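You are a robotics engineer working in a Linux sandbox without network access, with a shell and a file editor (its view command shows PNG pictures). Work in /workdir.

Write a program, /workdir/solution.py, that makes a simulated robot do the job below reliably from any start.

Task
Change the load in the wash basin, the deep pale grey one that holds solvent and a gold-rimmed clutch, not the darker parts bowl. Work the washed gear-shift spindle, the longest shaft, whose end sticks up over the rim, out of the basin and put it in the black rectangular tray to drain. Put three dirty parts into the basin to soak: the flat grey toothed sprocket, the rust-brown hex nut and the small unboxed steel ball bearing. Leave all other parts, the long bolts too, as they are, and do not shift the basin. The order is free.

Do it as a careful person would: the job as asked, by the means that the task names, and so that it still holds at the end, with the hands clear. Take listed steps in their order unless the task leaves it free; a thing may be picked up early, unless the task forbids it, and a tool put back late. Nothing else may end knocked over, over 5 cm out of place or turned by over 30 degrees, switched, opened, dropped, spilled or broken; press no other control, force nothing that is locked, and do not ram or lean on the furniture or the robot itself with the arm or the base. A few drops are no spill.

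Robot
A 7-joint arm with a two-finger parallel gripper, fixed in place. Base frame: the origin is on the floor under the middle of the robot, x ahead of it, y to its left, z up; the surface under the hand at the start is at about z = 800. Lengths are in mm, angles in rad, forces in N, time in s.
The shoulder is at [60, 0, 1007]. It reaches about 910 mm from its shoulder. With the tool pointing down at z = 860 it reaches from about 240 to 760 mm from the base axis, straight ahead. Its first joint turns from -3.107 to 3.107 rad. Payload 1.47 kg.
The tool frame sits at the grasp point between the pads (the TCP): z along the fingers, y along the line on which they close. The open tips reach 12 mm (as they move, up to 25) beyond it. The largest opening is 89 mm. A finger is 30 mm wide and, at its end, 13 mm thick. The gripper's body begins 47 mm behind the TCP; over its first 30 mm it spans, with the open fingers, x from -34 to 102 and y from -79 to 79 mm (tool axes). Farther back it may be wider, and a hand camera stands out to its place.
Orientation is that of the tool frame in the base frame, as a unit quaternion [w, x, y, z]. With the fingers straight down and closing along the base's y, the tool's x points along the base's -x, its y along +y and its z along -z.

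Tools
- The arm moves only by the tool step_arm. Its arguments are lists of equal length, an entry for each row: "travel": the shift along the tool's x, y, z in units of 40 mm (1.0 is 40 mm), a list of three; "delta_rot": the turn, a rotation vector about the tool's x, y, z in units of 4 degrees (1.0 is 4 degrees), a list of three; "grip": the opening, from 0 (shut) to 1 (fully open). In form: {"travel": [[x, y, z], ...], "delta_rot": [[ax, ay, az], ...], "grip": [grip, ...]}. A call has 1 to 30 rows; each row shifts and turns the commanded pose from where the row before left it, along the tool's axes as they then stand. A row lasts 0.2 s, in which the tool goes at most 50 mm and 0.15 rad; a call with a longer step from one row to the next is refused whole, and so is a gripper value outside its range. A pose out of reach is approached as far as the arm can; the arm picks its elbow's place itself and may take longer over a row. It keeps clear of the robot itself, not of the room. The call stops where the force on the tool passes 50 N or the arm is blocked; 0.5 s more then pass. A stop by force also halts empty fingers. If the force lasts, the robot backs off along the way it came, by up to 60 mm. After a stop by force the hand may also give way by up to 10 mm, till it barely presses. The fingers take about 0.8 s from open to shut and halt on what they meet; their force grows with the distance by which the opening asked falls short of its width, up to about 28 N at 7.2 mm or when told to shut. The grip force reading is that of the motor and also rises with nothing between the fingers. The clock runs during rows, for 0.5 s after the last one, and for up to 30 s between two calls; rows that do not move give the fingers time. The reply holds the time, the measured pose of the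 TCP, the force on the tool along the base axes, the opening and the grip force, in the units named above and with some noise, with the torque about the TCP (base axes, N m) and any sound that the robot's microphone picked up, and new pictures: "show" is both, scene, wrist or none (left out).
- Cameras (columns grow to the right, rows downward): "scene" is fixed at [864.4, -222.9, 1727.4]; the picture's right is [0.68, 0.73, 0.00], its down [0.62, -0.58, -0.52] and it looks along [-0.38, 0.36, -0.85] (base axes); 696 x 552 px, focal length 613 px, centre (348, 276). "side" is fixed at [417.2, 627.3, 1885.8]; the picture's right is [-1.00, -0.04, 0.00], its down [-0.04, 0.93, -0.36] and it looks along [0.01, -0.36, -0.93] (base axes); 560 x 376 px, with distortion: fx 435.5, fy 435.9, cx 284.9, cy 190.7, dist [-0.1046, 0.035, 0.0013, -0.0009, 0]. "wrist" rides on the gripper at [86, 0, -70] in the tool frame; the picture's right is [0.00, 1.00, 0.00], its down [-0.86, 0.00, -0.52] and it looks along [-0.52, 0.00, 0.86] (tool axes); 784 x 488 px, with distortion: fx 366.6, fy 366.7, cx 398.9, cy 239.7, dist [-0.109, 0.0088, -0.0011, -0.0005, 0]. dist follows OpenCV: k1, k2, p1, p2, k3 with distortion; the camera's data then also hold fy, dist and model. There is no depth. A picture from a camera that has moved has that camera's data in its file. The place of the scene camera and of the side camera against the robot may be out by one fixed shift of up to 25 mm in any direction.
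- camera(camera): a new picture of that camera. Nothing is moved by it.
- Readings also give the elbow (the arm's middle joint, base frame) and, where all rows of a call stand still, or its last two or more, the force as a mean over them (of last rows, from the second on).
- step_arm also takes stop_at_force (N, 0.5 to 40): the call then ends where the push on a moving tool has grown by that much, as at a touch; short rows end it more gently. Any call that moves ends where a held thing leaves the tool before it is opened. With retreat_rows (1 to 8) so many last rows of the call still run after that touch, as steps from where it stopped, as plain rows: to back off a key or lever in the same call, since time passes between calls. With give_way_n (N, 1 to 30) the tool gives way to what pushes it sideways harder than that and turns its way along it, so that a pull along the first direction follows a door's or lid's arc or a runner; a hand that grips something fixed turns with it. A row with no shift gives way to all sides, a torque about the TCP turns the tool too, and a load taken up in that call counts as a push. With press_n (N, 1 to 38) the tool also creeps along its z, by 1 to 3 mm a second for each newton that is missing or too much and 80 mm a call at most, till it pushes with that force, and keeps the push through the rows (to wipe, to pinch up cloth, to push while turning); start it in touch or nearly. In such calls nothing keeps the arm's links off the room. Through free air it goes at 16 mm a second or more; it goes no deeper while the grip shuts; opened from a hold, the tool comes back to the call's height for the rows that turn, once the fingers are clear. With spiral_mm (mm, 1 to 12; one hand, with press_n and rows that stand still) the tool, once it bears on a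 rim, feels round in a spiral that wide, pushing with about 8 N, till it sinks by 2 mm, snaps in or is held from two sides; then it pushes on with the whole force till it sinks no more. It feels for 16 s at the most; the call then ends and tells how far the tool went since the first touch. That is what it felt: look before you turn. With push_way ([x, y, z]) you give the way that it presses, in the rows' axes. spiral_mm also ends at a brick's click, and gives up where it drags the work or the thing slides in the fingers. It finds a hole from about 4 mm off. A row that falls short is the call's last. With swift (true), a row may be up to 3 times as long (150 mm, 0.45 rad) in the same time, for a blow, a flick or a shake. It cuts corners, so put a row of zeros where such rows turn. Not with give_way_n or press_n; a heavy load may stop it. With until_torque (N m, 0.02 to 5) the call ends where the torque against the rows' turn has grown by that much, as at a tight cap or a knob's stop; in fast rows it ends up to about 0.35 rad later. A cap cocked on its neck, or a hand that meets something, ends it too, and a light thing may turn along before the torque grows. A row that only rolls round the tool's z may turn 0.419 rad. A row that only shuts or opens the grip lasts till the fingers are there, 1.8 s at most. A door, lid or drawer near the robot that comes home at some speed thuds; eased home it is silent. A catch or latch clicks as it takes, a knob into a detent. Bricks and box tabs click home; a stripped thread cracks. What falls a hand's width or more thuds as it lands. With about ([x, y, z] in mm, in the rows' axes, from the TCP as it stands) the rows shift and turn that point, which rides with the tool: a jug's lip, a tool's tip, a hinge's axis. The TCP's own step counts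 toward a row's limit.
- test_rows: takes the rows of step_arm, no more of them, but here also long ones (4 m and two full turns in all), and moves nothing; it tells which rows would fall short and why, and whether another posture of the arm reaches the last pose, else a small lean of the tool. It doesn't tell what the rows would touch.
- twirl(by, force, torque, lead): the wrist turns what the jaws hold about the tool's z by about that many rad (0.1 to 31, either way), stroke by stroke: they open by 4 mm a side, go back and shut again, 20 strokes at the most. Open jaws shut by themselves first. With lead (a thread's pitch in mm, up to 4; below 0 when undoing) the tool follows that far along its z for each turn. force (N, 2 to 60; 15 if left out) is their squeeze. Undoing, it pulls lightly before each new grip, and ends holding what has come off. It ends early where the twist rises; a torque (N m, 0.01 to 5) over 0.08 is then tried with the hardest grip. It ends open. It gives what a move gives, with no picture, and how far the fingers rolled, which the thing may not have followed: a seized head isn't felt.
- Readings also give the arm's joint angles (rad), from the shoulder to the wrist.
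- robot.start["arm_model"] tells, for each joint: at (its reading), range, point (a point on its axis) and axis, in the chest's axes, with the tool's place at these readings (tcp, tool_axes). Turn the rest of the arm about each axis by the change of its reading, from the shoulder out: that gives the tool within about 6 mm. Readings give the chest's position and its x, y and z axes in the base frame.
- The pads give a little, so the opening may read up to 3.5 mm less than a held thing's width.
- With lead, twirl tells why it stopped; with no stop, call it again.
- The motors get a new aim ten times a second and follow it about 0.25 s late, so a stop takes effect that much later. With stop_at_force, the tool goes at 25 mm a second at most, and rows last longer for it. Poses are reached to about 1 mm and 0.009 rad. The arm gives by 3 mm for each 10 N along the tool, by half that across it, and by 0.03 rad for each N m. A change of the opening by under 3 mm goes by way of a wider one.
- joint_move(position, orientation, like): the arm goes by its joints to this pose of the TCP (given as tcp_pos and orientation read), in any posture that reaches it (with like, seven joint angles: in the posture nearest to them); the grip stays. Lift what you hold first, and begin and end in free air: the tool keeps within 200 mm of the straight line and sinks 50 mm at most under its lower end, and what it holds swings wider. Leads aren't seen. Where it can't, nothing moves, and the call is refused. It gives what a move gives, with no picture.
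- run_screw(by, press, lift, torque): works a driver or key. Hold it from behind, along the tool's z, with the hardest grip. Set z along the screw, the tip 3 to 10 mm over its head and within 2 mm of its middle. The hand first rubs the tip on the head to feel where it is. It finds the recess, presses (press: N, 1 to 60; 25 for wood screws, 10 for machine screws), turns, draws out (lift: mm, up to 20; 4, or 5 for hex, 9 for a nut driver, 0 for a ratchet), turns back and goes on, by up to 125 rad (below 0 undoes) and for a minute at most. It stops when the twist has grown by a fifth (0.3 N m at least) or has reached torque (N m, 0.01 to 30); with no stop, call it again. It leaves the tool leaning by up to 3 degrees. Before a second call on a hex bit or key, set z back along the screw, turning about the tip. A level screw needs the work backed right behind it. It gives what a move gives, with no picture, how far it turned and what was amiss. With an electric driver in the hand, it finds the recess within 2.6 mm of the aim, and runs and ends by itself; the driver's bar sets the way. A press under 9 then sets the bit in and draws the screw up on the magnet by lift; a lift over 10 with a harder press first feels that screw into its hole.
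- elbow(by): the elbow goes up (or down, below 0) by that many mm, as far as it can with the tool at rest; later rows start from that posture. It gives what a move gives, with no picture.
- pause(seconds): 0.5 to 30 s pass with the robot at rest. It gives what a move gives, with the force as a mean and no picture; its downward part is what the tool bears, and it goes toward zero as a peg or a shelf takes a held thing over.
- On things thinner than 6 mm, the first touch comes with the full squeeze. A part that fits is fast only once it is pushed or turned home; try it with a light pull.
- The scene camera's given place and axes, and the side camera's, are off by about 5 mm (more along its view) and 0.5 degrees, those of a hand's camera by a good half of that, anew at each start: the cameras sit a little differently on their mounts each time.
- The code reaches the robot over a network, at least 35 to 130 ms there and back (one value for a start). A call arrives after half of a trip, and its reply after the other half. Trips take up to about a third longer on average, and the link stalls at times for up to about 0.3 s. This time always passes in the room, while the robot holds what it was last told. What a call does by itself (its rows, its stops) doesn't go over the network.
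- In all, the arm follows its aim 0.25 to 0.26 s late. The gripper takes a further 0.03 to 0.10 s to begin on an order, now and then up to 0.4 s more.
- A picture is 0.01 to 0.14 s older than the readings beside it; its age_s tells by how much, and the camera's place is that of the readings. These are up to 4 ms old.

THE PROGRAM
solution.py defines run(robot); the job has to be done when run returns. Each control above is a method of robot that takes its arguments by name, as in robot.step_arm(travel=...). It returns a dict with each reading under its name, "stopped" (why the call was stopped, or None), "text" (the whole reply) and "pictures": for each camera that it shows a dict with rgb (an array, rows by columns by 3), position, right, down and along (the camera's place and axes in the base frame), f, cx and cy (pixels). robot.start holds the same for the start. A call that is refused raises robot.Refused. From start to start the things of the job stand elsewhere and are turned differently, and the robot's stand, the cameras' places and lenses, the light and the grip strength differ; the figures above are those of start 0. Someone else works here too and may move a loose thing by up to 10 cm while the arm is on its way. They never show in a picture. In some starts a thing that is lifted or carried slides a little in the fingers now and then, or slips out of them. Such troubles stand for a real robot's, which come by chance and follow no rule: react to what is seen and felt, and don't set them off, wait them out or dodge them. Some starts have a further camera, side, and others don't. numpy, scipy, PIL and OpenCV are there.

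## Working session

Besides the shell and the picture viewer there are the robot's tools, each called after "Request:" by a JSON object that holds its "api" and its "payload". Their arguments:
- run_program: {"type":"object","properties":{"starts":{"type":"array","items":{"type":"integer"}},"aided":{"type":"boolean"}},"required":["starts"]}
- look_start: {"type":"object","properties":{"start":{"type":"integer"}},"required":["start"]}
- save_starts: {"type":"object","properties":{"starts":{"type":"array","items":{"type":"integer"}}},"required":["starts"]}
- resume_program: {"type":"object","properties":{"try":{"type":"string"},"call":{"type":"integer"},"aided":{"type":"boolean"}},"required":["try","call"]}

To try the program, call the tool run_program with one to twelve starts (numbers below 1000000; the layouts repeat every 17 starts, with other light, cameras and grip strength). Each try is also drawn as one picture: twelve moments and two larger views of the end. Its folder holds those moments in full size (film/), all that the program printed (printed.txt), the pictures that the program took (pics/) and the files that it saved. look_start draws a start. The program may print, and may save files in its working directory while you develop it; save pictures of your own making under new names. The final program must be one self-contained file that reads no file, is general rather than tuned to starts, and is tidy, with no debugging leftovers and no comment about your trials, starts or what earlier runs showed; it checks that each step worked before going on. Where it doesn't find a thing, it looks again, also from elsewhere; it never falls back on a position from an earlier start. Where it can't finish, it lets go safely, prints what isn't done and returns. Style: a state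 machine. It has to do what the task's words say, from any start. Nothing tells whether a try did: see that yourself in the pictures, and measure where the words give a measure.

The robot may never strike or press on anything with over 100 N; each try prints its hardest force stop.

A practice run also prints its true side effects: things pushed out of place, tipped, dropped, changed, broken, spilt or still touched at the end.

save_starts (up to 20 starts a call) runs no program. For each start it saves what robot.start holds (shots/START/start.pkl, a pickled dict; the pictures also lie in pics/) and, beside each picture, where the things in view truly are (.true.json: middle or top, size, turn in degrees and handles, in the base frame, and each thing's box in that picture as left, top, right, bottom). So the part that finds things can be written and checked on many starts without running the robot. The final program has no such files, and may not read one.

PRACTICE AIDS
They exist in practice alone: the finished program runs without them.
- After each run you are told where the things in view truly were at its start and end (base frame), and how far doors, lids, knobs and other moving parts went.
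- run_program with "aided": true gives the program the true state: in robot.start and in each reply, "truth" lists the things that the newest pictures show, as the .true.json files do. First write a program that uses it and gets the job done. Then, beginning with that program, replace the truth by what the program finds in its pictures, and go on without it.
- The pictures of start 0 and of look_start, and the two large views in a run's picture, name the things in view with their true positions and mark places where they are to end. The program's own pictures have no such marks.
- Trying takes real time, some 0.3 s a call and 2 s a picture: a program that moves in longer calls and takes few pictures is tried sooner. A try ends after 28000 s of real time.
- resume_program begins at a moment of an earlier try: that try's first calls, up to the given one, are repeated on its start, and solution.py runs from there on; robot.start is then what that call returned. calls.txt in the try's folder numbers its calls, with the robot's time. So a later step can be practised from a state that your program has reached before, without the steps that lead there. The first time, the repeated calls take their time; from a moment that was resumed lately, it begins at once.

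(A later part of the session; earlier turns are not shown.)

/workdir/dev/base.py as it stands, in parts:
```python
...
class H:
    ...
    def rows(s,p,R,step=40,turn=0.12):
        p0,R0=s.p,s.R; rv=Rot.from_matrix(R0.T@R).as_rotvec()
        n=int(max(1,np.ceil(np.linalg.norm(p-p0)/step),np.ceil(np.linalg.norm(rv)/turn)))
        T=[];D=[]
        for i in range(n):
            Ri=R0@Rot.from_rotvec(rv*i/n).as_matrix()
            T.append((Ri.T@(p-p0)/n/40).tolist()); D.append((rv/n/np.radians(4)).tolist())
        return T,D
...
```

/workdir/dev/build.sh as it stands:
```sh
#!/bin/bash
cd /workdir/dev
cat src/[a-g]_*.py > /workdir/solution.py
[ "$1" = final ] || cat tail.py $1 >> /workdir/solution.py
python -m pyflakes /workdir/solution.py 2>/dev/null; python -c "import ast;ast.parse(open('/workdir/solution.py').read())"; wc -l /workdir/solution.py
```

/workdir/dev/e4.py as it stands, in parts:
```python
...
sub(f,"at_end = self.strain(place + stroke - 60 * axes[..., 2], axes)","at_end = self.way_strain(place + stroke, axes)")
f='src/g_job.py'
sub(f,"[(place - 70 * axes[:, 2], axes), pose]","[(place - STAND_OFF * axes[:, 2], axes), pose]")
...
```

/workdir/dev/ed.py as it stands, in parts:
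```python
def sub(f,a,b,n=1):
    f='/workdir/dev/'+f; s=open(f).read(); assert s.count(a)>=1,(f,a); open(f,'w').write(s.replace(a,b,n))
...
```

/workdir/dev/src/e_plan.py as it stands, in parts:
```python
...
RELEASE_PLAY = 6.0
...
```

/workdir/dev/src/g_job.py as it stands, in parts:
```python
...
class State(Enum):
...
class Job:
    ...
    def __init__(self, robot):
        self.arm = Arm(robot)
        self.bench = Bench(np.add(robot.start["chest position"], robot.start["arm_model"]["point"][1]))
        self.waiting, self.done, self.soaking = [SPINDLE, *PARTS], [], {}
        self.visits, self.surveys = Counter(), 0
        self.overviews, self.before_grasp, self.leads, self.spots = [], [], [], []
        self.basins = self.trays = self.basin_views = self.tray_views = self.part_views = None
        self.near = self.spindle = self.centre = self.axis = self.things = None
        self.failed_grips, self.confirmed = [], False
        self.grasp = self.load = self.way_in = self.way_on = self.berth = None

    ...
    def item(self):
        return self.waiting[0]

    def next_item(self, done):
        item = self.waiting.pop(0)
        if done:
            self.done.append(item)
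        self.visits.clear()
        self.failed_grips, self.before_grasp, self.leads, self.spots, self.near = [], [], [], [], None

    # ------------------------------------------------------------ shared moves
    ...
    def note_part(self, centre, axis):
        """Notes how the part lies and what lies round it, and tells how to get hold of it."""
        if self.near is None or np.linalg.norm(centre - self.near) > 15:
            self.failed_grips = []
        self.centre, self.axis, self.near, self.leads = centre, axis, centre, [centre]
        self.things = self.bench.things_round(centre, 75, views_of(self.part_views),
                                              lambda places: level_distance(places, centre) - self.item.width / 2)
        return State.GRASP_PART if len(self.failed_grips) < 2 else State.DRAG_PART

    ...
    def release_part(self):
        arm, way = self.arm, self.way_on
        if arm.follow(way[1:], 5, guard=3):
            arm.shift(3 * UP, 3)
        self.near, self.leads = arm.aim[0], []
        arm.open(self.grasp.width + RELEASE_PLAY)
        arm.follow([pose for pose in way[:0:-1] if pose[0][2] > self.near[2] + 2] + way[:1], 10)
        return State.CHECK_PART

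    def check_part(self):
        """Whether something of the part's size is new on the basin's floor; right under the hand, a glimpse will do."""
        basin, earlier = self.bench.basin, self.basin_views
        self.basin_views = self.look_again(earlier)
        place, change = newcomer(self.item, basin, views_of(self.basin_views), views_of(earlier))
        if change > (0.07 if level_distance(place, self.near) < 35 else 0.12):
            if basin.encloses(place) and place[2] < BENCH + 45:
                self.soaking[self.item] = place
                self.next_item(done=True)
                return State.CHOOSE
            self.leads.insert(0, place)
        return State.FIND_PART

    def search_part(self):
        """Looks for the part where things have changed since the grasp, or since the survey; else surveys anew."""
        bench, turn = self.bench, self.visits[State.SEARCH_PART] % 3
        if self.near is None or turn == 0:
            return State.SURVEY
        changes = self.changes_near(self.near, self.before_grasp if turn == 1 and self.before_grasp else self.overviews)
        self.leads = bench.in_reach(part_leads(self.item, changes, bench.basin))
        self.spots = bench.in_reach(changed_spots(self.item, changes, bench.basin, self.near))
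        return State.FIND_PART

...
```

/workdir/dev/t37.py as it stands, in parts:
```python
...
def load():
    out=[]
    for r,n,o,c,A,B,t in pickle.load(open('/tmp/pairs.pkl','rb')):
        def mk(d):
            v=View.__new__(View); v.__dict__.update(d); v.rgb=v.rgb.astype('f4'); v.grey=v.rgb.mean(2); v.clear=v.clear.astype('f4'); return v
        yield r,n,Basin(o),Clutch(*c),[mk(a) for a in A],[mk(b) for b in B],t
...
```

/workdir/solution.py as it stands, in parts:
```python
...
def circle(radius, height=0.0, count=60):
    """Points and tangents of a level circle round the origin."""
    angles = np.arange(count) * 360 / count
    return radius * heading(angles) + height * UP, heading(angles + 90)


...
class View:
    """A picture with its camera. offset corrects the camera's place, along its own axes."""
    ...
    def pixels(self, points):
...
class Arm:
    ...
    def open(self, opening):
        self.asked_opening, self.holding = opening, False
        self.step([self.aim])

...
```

```bash
cd /workdir; cat > dev/mont2.py <<'E'
import sys,cv2,numpy as np,json
sys.path.insert(0,'/workdir')
import solution as S
def view(r,i):
    j=json.load(open(f'/workdir/runs/{r}/pics/{i:03d}_wrist.json'))
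    j['rgb']=cv2.imread(f'/workdir/runs/{r}/pics/{i:03d}_wrist.png')[...,::-1]
    return S.View(j)
if __name__=='__main__':
    half=int(sys.argv[1]); rows=[]
    for a in sys.argv[2:]:
        r,p,ids=a.split(':'); p=np.array(list(map(float,p.split(',')))); ims=[]
        for i in ids.split(','):
            v=view(r,int(i)); u,w=v.pixels(p[None])[0]
            im=cv2.getRectSubPix(np.ascontiguousarray(v.picture[...,::-1]),(2*half,2*half),(float(u),float(w)))
            im=cv2.resize((255*(im/255.)**0.7).astype(np.uint8),(380,380),interpolation=cv2.INTER_CUBIC)
            cv2.circle(im,(190,190),3,(0,255,0),1)
            cv2.putText(im,f'{r[-3:]} #{i}',(4,18),0,0.6,(0,255,255),2); ims.append(im)
        rows.append(np.hstack(ims))
    cv2.imwrite('/workdir/dev/a.png',np.vstack(rows))
E
python3 dev/mont2.py 130 031_start232:862,268,815:282,285,289,318 031_start232:862,268,815:324,327,330,556 031_start215:854,260,815:171,174,177,208 031_start215:854,260,815:215,218,221,208
```

```text
Traceback (most recent call last):
  File "/workdir/dev/mont2.py", line 13, in <module>
    v=view(r,int(i)); u,w=v.pixels(p[None])[0]
  File "/workdir/dev/mont2.py", line 5, in view
    j=json.load(open(f'/workdir/runs/{r}/pics/{i:03d}_wrist.json'))
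                ~~~~^^^^^^^^^^^^^^^^^^^^^^^^^^^^^^^^^^^^^^^^^^^^^^
FileNotFoundError: [Errno 2] No such file or directory: '/workdir/runs/031_start232/pics/289_wrist.json'
```

View /workdir/dev/a.png

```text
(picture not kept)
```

```bash
cd /workdir; python3 dev/mont2.py 130 031_start232:862,268,815:282,285,288,318 031_start232:862,268,815:324,327,330,556 031_start215:854,260,815:171,174,177,208 031_start215:854,260,815:215,218,221,208 && echo made
```

```text
made
```

View /workdir/dev/a.png

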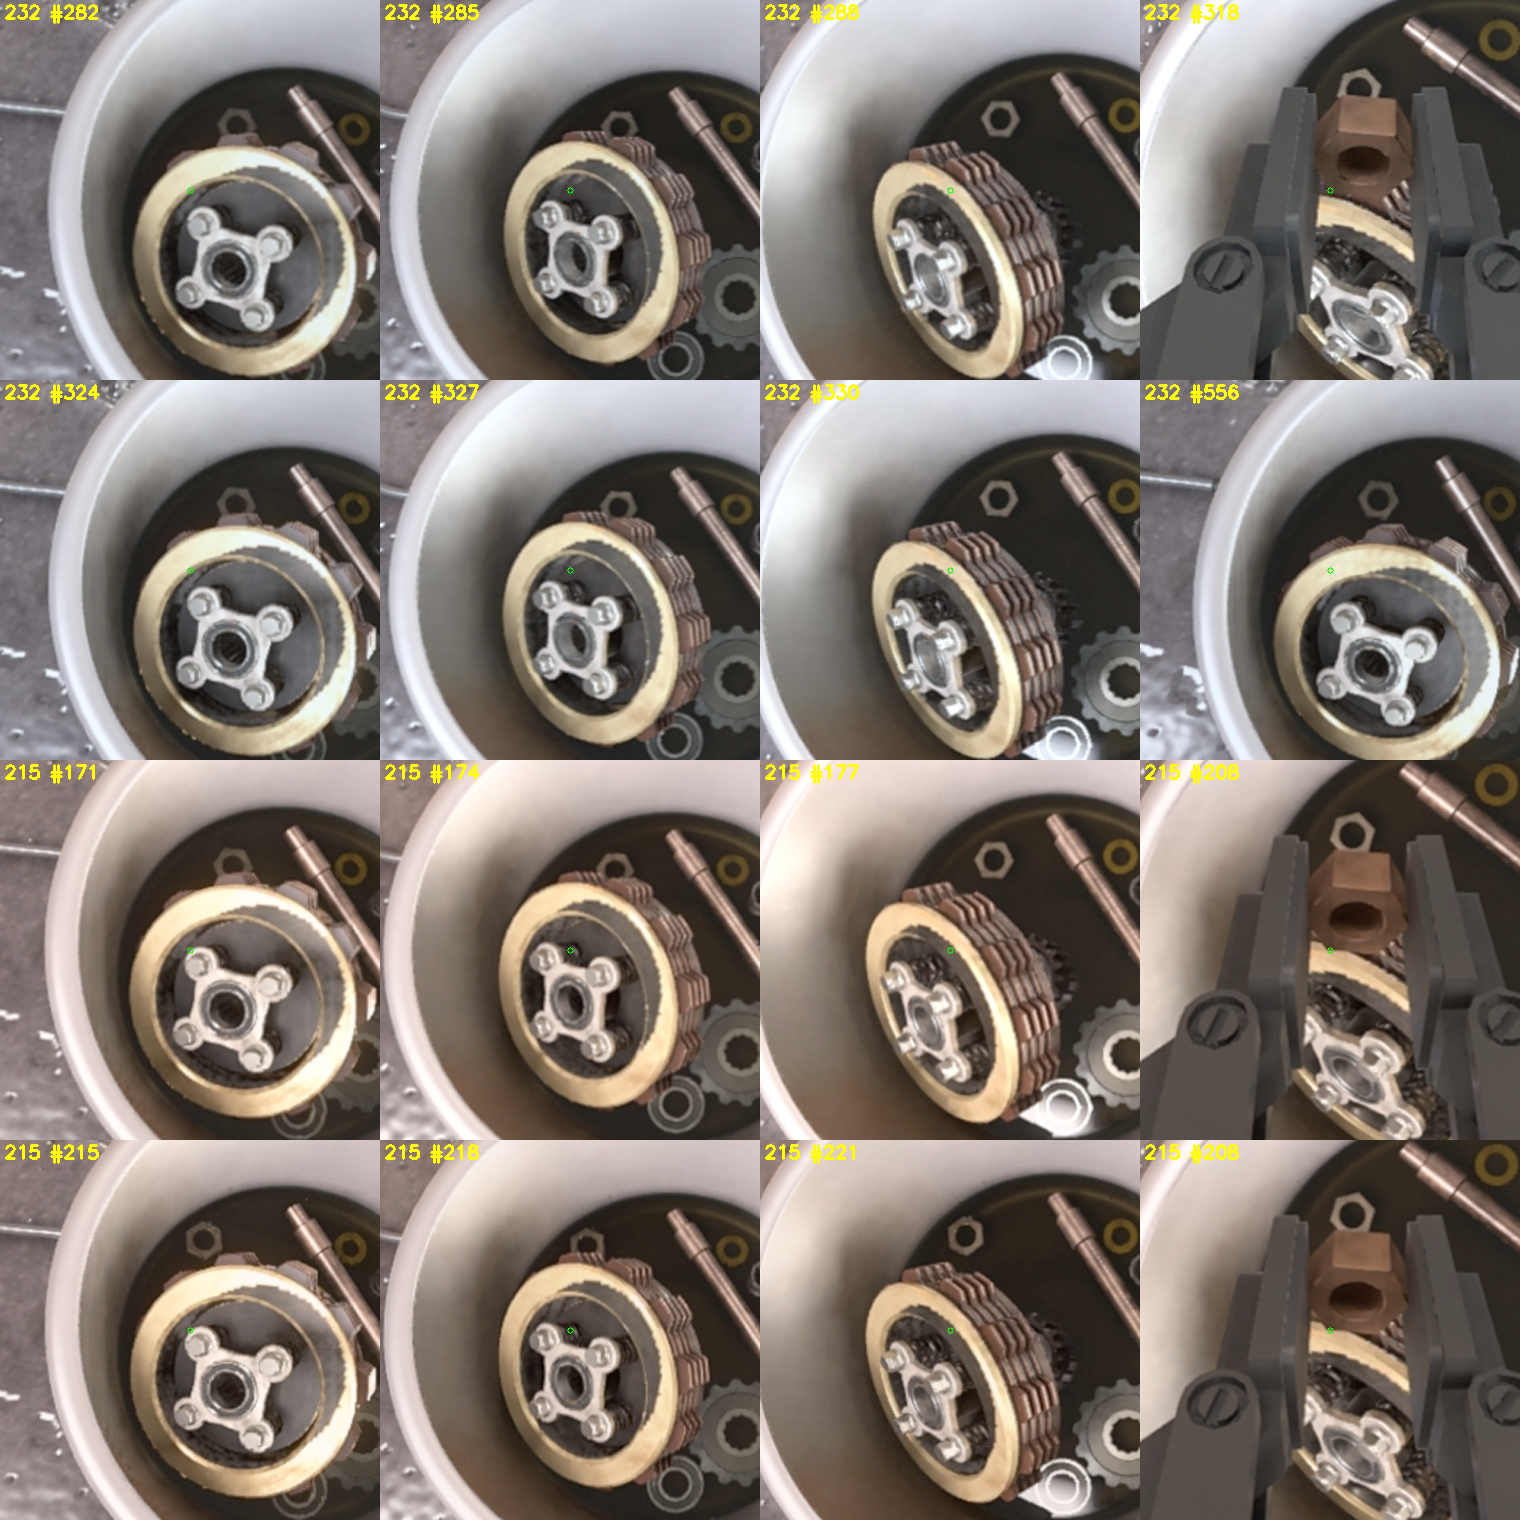

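```bash
cd /workdir; sed -n '/    def landing_cost/,/    def soaking_path/p;/    def strain/,/    def way_strain/p' solution.py; sed -n '/    def relief/,/^    def [a-z]*_[a-z]*(/p' solution.py | head -30; sed -n '/^class Part/,/^def sightings/p' solution.py; cat dev/tail.py; for r in runs/029_start96 runs/028_start79 runs/027_start62; do echo == $r; grep -n -i "release\|soak\|newcomer" $r/log.txt | cut -c1-200; done
```

```text
    def strain(self, place, axes):
        """0 where the arm takes a pose with ease; it grows with each mm or degree beyond that."""
        along = axes[..., 2]
        wrist = place - 247 * along - self.shoulder
        height = dot(wrist, along)
        aside = np.linalg.norm(wrist - height[..., None] * along, axis=-1) - 76
        from_column = np.linalg.norm((wrist + self.shoulder)[..., :2], axis=-1)
        nearest = np.clip(280 - wrist[..., 2] / 4, 228, 262)
        return (short_of(7, 649 - np.hypot(height, aside)) + short_of(nearest, from_column)
                + short_of(np.abs(self.twist(place, axes)), 125)
                + short_of(BENCH + 205, wrist[..., 2] + self.shoulder[2]))

    def way_strain(self, place, axes):
    def landing_cost(self, part, chart, taken):
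        """For each place over the basin's floor, how badly a part that is let go there would fall and lie."""
        radius = part.width / 2
        under_clutch = np.min([self.clutch.gap(chart.places + rise * UP) for rise in range(0, 70, 10)], 0) < 1
        from_wall = Basin.FLOOR_RADIUS - self.basin.radius_of(chart.places)
        loose = taken * ((from_wall > 4) & ~ndimage.binary_dilation(under_clutch, iterations=6))
        beneath = polar_kernel(chart, radius)[0] < radius
        thin = ndimage.binary_dilation((loose > 0.1) & (loose < 0.5), iterations=3)
        frail = Clutter(chart, patches(thin, 1300 / chart.step ** 2))
        lying = 30 * filtered(loose, beneath / beneath.sum()) + 0.6 * short_of(23, frail.distance).clip(max=14)
        for least, weight in ((0.5, 0.6), (0.1, 0.8)):
            room = Clutter(chart, patches(loose > least, 40)).distance - radius
            lying += weight * (np.minimum(short_of(2, room), 6) + 0.25 * short_of(14, room))
        slide = short_of(radius, from_wall)
        inward = unit((self.basin.origin - chart.places) * [1, 1, 0])
        on_clutch = short_of(radius + 1, Clutter(chart, under_clutch).distance)
        return (chart.at(lying, chart.places + slide[..., None] * inward) + 0.2 * slide
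                + 5 * short_of(0.4 * radius, from_wall) + 0.6 * on_clutch + 0.03 * on_clutch ** 2)

    def relief(self, chart):
        """How low a point may come over each place of a chart and still keep clear of basin and clutch."""
        levels = np.arange(0, 125, 1.5)
        gaps = np.array([self.basin_gap(chart.places + level * UP) for level in levels])
        return [BENCH + 1 + ((gaps < margin) * levels[:, None, None]).max(0) for margin in (0.5, 3, 5)]

    def soaking_path(self, part, load, opening, chart, taken):
    def relief(self, chart):
        """How low a point may come over each place of a chart and still keep clear of basin and clutch."""
        levels = np.arange(0, 125, 1.5)
        gaps = np.array([self.basin_gap(chart.places + level * UP) for level in levels])
        return [BENCH + 1 + ((gaps < margin) * levels[:, None, None]).max(0) for margin in (0.5, 3, 5)]

    def soaking_path(self, part, load, opening, chart, taken):
class Part:
    """A dirty part. A convincing likeness names it anywhere, a plausible one near where it was last.

    A part whose likeness holds only while it lies flat has the outlines of its rim and its face as well.
    """
    name: str
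    width: float
    thickness: float
    narrowest: float
    likeness: object
    convincing: float
    plausible: float
    rim: tuple = None
    face: tuple = None

    def shape(self, axis):
        """Points round the part, from its centre."""
        points = np.vstack([circle(self.width / 2, side * self.thickness / 2, 12)[0] for side in (1, -1)])
        return Rotation.align_vectors([axis], [UP])[0].apply(points)

    def summit(self, axis):
        """The middle of the part's highest face or edge, from its centre."""
        points = self.shape(axis)
        return points[points[:, 2] > points[:, 2].max() - 3].mean(0)


PARTS = (Part("sprocket", 60.0, 7.0, 50.0, sprocket_likeness, 0.42, 0.33,
              toothed(26, 29.7, 14), face_rings(9.5, 13.5, 22)),
         Part("ball bearing", 32.0, 9.0, 26.0, bearing_likeness, 0.62, 0.58,
              circle(16, 0, 24), face_rings(7.3, 9.8, 13.7)),
         Part("hex nut", 23.0, 12.0, 9.0, nut_likeness, 0.62, 0.42))


def sightings(part, view, centre, half, step):


# ======================================================= DEV ONLY
import pickle, time, traceback
np.set_printoptions(precision=2, suppress=True, linewidth=220)
_NOW = ['', '']
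def log(*a):
    with open('log.txt', 'a') as f: print(*a, file=f)
_truth = {}
def _wrap(name):
    f = globals()[name]
    def g(*a, **k):
        t0 = time.process_time(); r = f(*a, **k)
        extra = getattr(g, 'score', '')
        log(f'    {name}', [round(time.process_time() - t0, 1)], str(r).replace('\n', '')[:330], extra); return r
    globals()[name] = g
for _n in ('camera_offset', 'find_spindle', 'locate_part', 'part_leads', 'find_clutch', 'newcomer', 'spindle_leads', 'changed_spots', 'fallen_part'): _wrap(_n)
def _wrapm(cls, name, show):
    f = getattr(cls, name)
    def g(self, *a, **k):
        t0 = time.process_time(); r = f(self, *a, **k); log(f'    {name}', [round(time.process_time() - t0, 1)], *show(self, r)); return r
    setattr(cls, name, g)
_step = Arm.step
def _s(self, poses, **k):
    try: _step(self, poses, **k)
    finally:
        if 'stop_at_force' in k or len(poses) < 3: log('          err', self.pose[0] - self.aim[0], turn_between(self.aim[1], self.pose[1]))
Arm.step = _s
_wrapm(Basin, 'refit', lambda s, r: (s.origin, r[0].origin, round(r[1], 2)))
_wrapm(Tray, 'refit', lambda s, r: (s.origin, r[0].origin, r[0].axes[:, 2], round(r[1], 2)))
_wrapm(Bench, 'spindle_grasp', lambda s, r: (r[0], r[1][:, 2], r[2]))
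_wrapm(Bench, 'tray_berth', lambda s, r: (r[0], r[1][:, 2]))
_wrapm(Spindle, 'likeness', lambda s, r: (round(float(r), 2),))
for _c in (Basin, Tray): _wrapm(_c, 'shown_by', lambda s, r: (type(s).__name__, r))
for _g in ('rim_grasp', 'face_grasp'): _wrapm(Bench, _g, lambda s, r: (r.opening, r.place, r.axes[:, 2], r.axes[:, 1], round(r.room, 1), round(r.may_stop_short, 1)))
_wrapm(Bench, 'open_way', lambda s, r: (r,)); _wrapm(Bench, 'drag_stroke', lambda s, r: (r and (r[0][0], r[0][1][:, 2], r[0][1][:, 1], r[1]),))
_wrapm(Bench, 'way_off', lambda s, r: (r[-1][0] - r[0][0],))
_wrapm(Bench, 'soaking_path', lambda s, r: (repr(r[-1][0] + 24 * r[-1][1][:, 2] - s.basin.origin), r[-1][1][:, 2], len(r)))
for _t in State:
    if _t is not State.END:
        def _mk(f, n):
            def g(self):
                _NOW[:] = [n, getattr(self.waiting[0], 'name', 'spindle') if self.waiting else '']
                log(n, self.arm.reading['t'], getattr(self.waiting[0], 'name', 'spindle') if self.waiting else ''); return f(self)
            return g
        setattr(Job, _t.name.lower(), _mk(getattr(Job, _t.name.lower()), _t.name))
class _Robot:
    def __init__(s, r): s.r = r; s.start = r.start; s.Refused = r.Refused; s.last = r.start; s.n = 0; s.calls = 0
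    def rep(s, w, l):
        s.last = l; s.calls += 1
        x = [q for q in l['text'].split('\n') if not q.startswith(('t:', 'tcp', 'orie', 'wrist', 'ft_', 'open', 'finger', 'joint', 'elbow', 'chest', 'stop', 'truth'))]
        log('      .', s.calls, w, l['t'], l['tcp_pos'], 'F', l['wrist_force'], 'op', l['opening'], 'j3', l['joint angles'][2], (l['stopped'] or '')[:70], *x); return l
    def step_arm(s, **k):
        cut = FAULT(s, k) if 'FAULT' in globals() else None
        if cut is not None:
            z = [[0, 0, 0]]
            n = min(cut + 3, len(k['grip'])); cut = n - 3
            s.r.step_arm(travel=k['travel'][:n], delta_rot=k['delta_rot'][:n], grip=[0] * cut + [min(1, (s.last['opening'] + 8) / 89)] * 3)
            l = dict(s.r.step_arm(travel=z, delta_rot=z, grip=[0])); l['stopped'] = 'INJECTED the held thing left the tool'; s.calls += 1
            return s.rep('fault', l)
        return s.rep(f"step{len(k['grip'])}" + (f"g{k['stop_at_force']}" if 'stop_at_force' in k else ''), s.r.step_arm(**k))
    def joint_move(s, **k):
        try: l = s.rep('jm', s.r.joint_move(**k)); log('          err', np.subtract(l['tcp_pos'], k['position']), l['joint angles']); return l
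        except s.Refused as e: log('REFUSED', e); raise
    def camera(s, **k):
        r = s.r.camera(**k); s.calls += 1
        pickle.dump((r, s.last), open(f'{s.n:03d}_wrist.pkl', 'wb')); log('      pic', s.n); s.n += 1
        for t in r.get('truth', []):
            if t['name'] in ('gear-shift spindle', 'drain tray', 'front sprocket', 'wash basin', 'rusty nut', 'worn ball bearing') and np.abs(np.subtract(_truth.get(t['name'], 0), t['centre'])).max() > 1.5:
                _truth[t['name']] = t['centre']; log('        TRUE', t['name'], t['centre'], t['yaw'], t['tilt'])
        return r
def run(robot):
    try: Job(_Robot(robot)).run()
    except Exception: log(traceback.format_exc()); print(traceback.format_exc())
== runs/029_start96
152:    soaking_path [7.5] array([-35.73, -56.38,  60.83]) [ 0.21  0.2  -0.96] 7
177:RELEASE_PART 221.6 sprocket
196:    newcomer [3.1] (array([823.1 , 155.89, 812.  ]), np.float32(0.4802782)) 
224:    soaking_path [7.2] array([-75.91, -22.6 ,  69.09]) [ 0.14  0.03 -0.99] 6
249:RELEASE_PART 308.6 ball bearing
268:    newcomer [2.7] (array([786.1 , 182.89, 812.  ]), np.float32(0.35042053)) 
296:    soaking_path [7.6] array([ 15.32, -32.19,  68.66]) [ 0.45  0.06 -0.89] 7
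321:RELEASE_PART 388.5 hex nut
340:    newcomer [2.5] (array([865.1 , 183.89, 820.  ]), np.float32(0.42312714)) 
== runs/028_start79
152:    soaking_path [9.0] array([-36.49, -56.44,  61.39]) [ 0.2   0.22 -0.96] 7
177:RELEASE_PART 221.9 sprocket
196:    newcomer [3.2] (array([822.44, 158.29, 812.  ]), np.float32(0.5084329)) 
224:    soaking_path [8.4] array([-76.31, -19.77,  67.39]) [ 0.14  0.08 -0.99] 7
249:RELEASE_PART 309.7 ball bearing
268:    newcomer [2.4] (array([784.44, 182.29, 812.  ]), np.float32(0.34708413)) 
296:    soaking_path [8.8] array([56.29, 16.54, 58.53]) [ 0.62  0.27 -0.74] 8
321:RELEASE_PART 391.5 hex nut
340:    newcomer [2.4] (array([910.44, 226.29, 812.  ]), np.float32(0.5705765)) 
== runs/027_start62
171:    soaking_path [9.7] array([-35.44, -56.89,  61.26]) [ 0.21  0.18 -0.96] 7
196:RELEASE_PART 214.2 sprocket
215:    newcomer [2.7] (array([827.74, 160.87, 812.  ]), np.float32(0.482196)) 
243:    soaking_path [9.4] array([-74.63, -24.47,  66.53]) [ 0.12  0.04 -0.99] 7
268:RELEASE_PART 300.3 ball bearing
287:    newcomer [2.5] (array([785.74, 180.87, 812.  ]), np.float32(0.3824543)) 
315:    soaking_path [8.4] array([57.72, 18.28, 58.21]) [ 0.61  0.31 -0.72] 8
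340:RELEASE_PART 381.0 hex nut
359:    newcomer [2.6] (array([912.74, 228.87, 812.  ]), np.float32(0.60921997)) 
```

```bash
cd /workdir; grep -n "^[A-Z]" runs/029_start69/log.txt | sed -n 8,24p | tr '\n' ';'; echo; grep -n "left the" -B4 -A1 runs/029_start69/log.txt | cut -c1-220; cat dev/ed.py; cat dev/f1.py; ls dev/old
```

```text
79:LAY_SPINDLE 104.7 spindle;92:CHECK_SPINDLE 122.2 spindle;106:FIND_BASIN 133.6 sprocket;121:CHOOSE 151.4 sprocket;123:FIND_PART 151.4 sprocket;146:GRASP_PART 184.7 sprocket;165:CARRY_PART 208.9 sprocket;173:RELEASE_PART 215.8 sprocket;179:CHECK_PART 223.7 sprocket;193:CHOOSE 233.7 ball bearing;195:FIND_PART 233.7 ball bearing;218:GRASP_PART 270.5 ball bearing;237:CARRY_PART 295.7 ball bearing;243:CHECK_PART 304.0 ball bearing;257:FIND_PART 313.9 ball bearing;267:SEARCH_PART 322.3 ball bearing;290:FIND_PART 351.3 ball bearing;
237-CARRY_PART 295.7 ball bearing
238-    way_off [0.0] [ 94.1   25.98 107.62]
239-      . 135 step8 297.9 [410.4, 47.0, 937.9] F [-0.3, 0.4, 0.0] op 31.4 j3 0.147 
240-      . 136 step22 303.0 [847.1, 165.9, 948.9] F [0.1, -0.7, -0.5] op 31.0 j3 0.161 
241:      . 137 jm 304.0 [847.1, 166.0, 949.1] F [-0.3, 0.1, -0.4] op 0.0 j3 0.161 the held thing left the tool; the commanded pose is now the measured o heard: thud
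242-          err [-0.65 -0.18 -0.12] [0.066, 1.037, 0.161, 0.714, 0.246, 0.96, 0.279]
def sub(f,a,b,n=1):
    f='/workdir/dev/'+f; s=open(f).read(); assert s.count(a)>=1,(f,a); open(f,'w').write(s.replace(a,b,n))
def block(f,a,b,new):
    f='/workdir/dev/'+f; s=open(f).read(); i=s.index(a); j=s.index(b,i+1) if b else len(s); open(f,'w').write(s[:i]+new+s[j:])
import zlib
_done = set()
def FAULT(s, k):
    key = zlib.crc32(str(s.start['tcp_pos'] + s.start['joint angles'] + s.start['wrist_force']).encode())
    rnd = np.random.default_rng([key, len(_done), 1])
    state, item = _NOW
    n = len(k['grip'])
    if item in _done or k['grip'][0] > 0 or n < 5: return None
    early = rnd.uniform() < 0.4
    if state == 'LAY_SPINDLE' and n > 11:
        _done.add(item); return int(n * rnd.uniform(0.25, 0.7))
    if state == 'CARRY_PART' and (early or n > 11):
        _done.add(item); return max(1, int(n * rnd.uniform(0.05, 0.75))) if n > 11 else n - 3
c_find_inhand.py
proto_solution.py
sol_023.py
sol_028.py
v1
v2
v3
v4pre
v5pre
v6
v7
v8
```

```bash
cd /workdir/dev; cp -r src old/v9; python3 - <<'E'
from ed import *
f='src/g_job.py'
sub(f,"        self.failed_grips, self.confirmed = [], False\n","        self.failed_grips, self.confirmed, self.sunk = [], False, False\n")
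sub(f,"        self.failed_grips, self.before_grasp, self.leads, self.spots, self.near = [], [], [], [], None\n",
"        self.failed_grips, self.before_grasp, self.leads, self.spots = [], [], [], []\n        self.near, self.sunk = None, False\n")
sub(f,"        self.centre, self.axis, self.near, self.leads = centre, axis, centre, [centre]\n",
"        self.centre, self.axis, self.near, self.leads, self.sunk = centre, axis, centre, [centre], False\n")
sub(f,"        self.near, self.leads = arm.aim[0], []\n        arm.open(self.grasp.width + RELEASE_PLAY)\n",
"        self.near, self.leads, self.spots, self.sunk = arm.aim[0], [], [], True\n        del self.visits[State.SEARCH_PART]\n        arm.open(self.grasp.width + RELEASE_PLAY)\n")
sub(f,"            self.leads.insert(0, place)\n","            self.leads, self.sunk = [place, *self.leads], False\n")
sub(f,"""        if self.near is None or turn == 0:
            return State.SURVEY
""","""        if self.sunk and turn == 0:
            print(f"The {self.item.name} was let go inside the basin; it shows neither there nor anywhere outside.")
            self.next_item(done=True)
            return State.CHOOSE
        if self.near is None or turn == 0:
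            return State.SURVEY
""")
E
diff old/v9/g_job.py src/g_job.py; cat > f4.py <<'E'
_newcomer = newcomer
def newcomer(part, *a):
    place, change = _newcomer(part, *a)
    return place, (0.0 if part.name != 'sprocket' else change)
E
./build.sh f4.py; awk 'length>120' src/*.py
```

```text
52c52
<         self.failed_grips, self.confirmed = [], False
---
>         self.failed_grips, self.confirmed, self.sunk = [], False, False
81c81,82
<         self.failed_grips, self.before_grasp, self.leads, self.spots, self.near = [], [], [], [], None
---
>         self.failed_grips, self.before_grasp, self.leads, self.spots = [], [], [], []
>         self.near, self.sunk = None, False
343c344
<         self.centre, self.axis, self.near, self.leads = centre, axis, centre, [centre]
---
>         self.centre, self.axis, self.near, self.leads, self.sunk = centre, axis, centre, [centre], False
425c426,427
<         self.near, self.leads = arm.aim[0], []
---
>         self.near, self.leads, self.spots, self.sunk = arm.aim[0], [], [], True
>         del self.visits[State.SEARCH_PART]
440c442
<             self.leads.insert(0, place)
---
>             self.leads, self.sunk = [place, *self.leads], False
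445a448,451
>         if self.sunk and turn == 0:
>             print(f"The {self.item.name} was let go inside the basin; it shows neither there nor anywhere outside.")
>             self.next_item(done=True)
>             return State.CHOOSE
2068 /workdir/solution.py
```

Request:
{"api": "run_program", "payload": {"starts": [232,130], "aided": true}}

```text
start 232: the program ran to its end; ended at 690 s after 327 calls; force stops 0; side effects: none; picture: runs/032_start232/film.png
truly, at the start (base frame, mm): gear-shift spindle middle [892.0, 205.0, 847.0], turned 50.0 degrees; drain tray middle [542.0, 350.0, 833.0], turned 180.0 degrees; front sprocket middle [501.0, 304.0, 812.0], turned -178.0 degrees; wash basin middle [854.0, 206.0, 846.0], turned 90.0 degrees; rusty nut middle [494.0, 220.0, 814.0], turned -178.0 degrees; worn ball bearing middle [355.0, 5.0, 804.0], turned 167.0 degrees; clutch cover middle [560.0, -202.0, 842.0], turned 90.0 degrees; worn ball bearing inner race middle [355.0, 5.0, 804.0], turned to 0.0 degrees (shut 0.0, open 360.0); sprocket cover middle [518.0, 51.0, 825.0], turned 90.0 degrees; flat screwdriver middle [275.0, -150.0, 815.0], turned 92.0 degrees; kick-start lever middle [697.0, 51.0, 815.0], turned 90.0 degrees; oil-filter rotor cover middle [745.0, -257.0, 875.0], turned 93.0 degrees
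truly, at the end (base frame, mm): gear-shift spindle middle [570.0, 376.0, 817.0], turned 116.0 degrees; drain tray middle [543.0, 351.0, 833.0], turned 180.0 degrees; front sprocket middle [825.0, 159.0, 809.0], turned -126.0 degrees; wash basin middle [854.0, 206.0, 846.0], turned 90.0 degrees; rusty nut middle [906.0, 225.0, 815.0], turned 106.0 degrees; worn ball bearing middle [786.0, 184.0, 808.0], turned -178.0 degrees; sprocket cover middle [518.0, 51.0, 825.0], turned 90.0 degrees; clutch cover middle [560.0, -202.0, 842.0], turned 90.0 degrees; flat screwdriver middle [275.0, -150.0, 815.0], turned 92.0 degrees; kick-start lever middle [697.0, 51.0, 815.0], turned 90.0 degrees
truly, parts that move: worn ball bearing inner race turns from 0 (shut) to 360 (open) degrees: 0 at the start, 0 to 0 on the way, 0 at the end; kick-start lever boss turns from 0 (shut) to -95 (open) degrees: -0 at the start, -0 to -0 on the way, 0 at the end; degreaser bottle trigger turns from 0 (shut) to 20 (open) degrees: -0 at the start, -0 to -0 on the way, -0 at the end; caliper slider slides from 0 (shut) to 150 (open) mm: -0 at the start, -0 to -0 on the way, -0 at the end; bearing box lid turns from 0 (shut) to 150 (open) degrees: -0 at the start, -0 to -0 on the way, -0 at the end; bearing box lid turns from 0 (shut) to 150 (open) degrees: -0 at the start, -0 to -0 on the way, -0 at the end; bearing box lid turns from 0 (shut) to 150 (open) degrees: -0 at the start, -0 to -0 on the way, -0 at the end; tester contact finger turns from 0 (shut) to 110 (open) degrees: 110 at the start, 110 to 110 on the way, 110 at the end
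The ball bearing was let go inside the basin; it shows neither there nor anywhere outside.
The hex nut was let go inside the basin; it shows neither there nor anywhere outside.

start 130: the program ran to its end; ended at 619 s after 296 calls; force stops 0; side effects: none; picture: runs/032_start130/film.png
truly, at the start (base frame, mm): gear-shift spindle middle [892.0, 205.0, 847.0], turned 50.0 degrees; drain tray middle [542.0, 350.0, 833.0], turned 180.0 degrees; front sprocket middle [501.0, 304.0, 812.0], turned -178.0 degrees; wash basin middle [854.0, 206.0, 846.0], turned 90.0 degrees; rusty nut middle [494.0, 220.0, 814.0], turned -178.0 degrees; worn ball bearing middle [355.0, 5.0, 804.0], turned 167.0 degrees; clutch cover middle [560.0, -202.0, 842.0], turned 90.0 degrees; worn ball bearing inner race middle [355.0, 5.0, 804.0], turned to 0.0 degrees (shut 0.0, open 360.0); flat screwdriver middle [275.0, -150.0, 815.0], turned 92.0 degrees; sprocket cover middle [518.0, 51.0, 825.0], turned 90.0 degrees
truly, at the end (base frame, mm): gear-shift spindle middle [575.0, 381.0, 817.0], turned 113.0 degrees; drain tray middle [543.0, 351.0, 833.0], turned 180.0 degrees; front sprocket middle [819.0, 160.0, 809.0], turned -120.0 degrees; wash basin middle [854.0, 206.0, 846.0], turned 90.0 degrees; rusty nut middle [777.0, 194.0, 810.0], turned 78.0 degrees; worn ball bearing middle [907.0, 228.0, 808.0], turned -175.0 degrees; sprocket cover middle [518.0, 51.0, 825.0], turned 90.0 degrees; clutch cover middle [560.0, -202.0, 842.0], turned 90.0 degrees; flat screwdriver middle [275.0, -150.0, 815.0], turned 92.0 degrees; kick-start lever middle [697.0, 51.0, 815.0], turned 90.0 degrees
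truly, parts that move: worn ball bearing inner race turns from 0 (shut) to 360 (open) degrees: 0 at the start, 0 to 0 on the way, 0 at the end; kick-start lever boss turns from 0 (shut) to -95 (open) degrees: -0 at the start, -0 to -0 on the way, -0 at the end; degreaser bottle trigger turns from 0 (shut) to 20 (open) degrees: -0 at the start, -0 to -0 on the way, -0 at the end; caliper slider slides from 0 (shut) to 150 (open) mm: -0 at the start, -0 to -0 on the way, -0 at the end; bearing box lid turns from 0 (shut) to 150 (open) degrees: -0 at the start, -0 to -0 on the way, -0 at the end; bearing box lid turns from 0 (shut) to 150 (open) degrees: -0 at the start, -0 to -0 on the way, -0 at the end; bearing box lid turns from 0 (shut) to 150 (open) degrees: -0 at the start, -0 to -0 on the way, -0 at the end
The ball bearing was let go inside the basin; it shows neither there nor anywhere outside.
The hex nut was let go inside the basin; it shows neither there nor anywhere outside.
```

```bash
cd /workdir/dev; ./build.sh final; grep -c "DEV ONLY\|truth\|pickle\|_newcomer" ../solution.py; tail -8 ../solution.py; cp ../solution.py final_033.py
```

```text
1990 /workdir/solution.py
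0


def views_of(seen):
    return [view for _, view in seen]


def run(robot):
    Job(robot).run()
```

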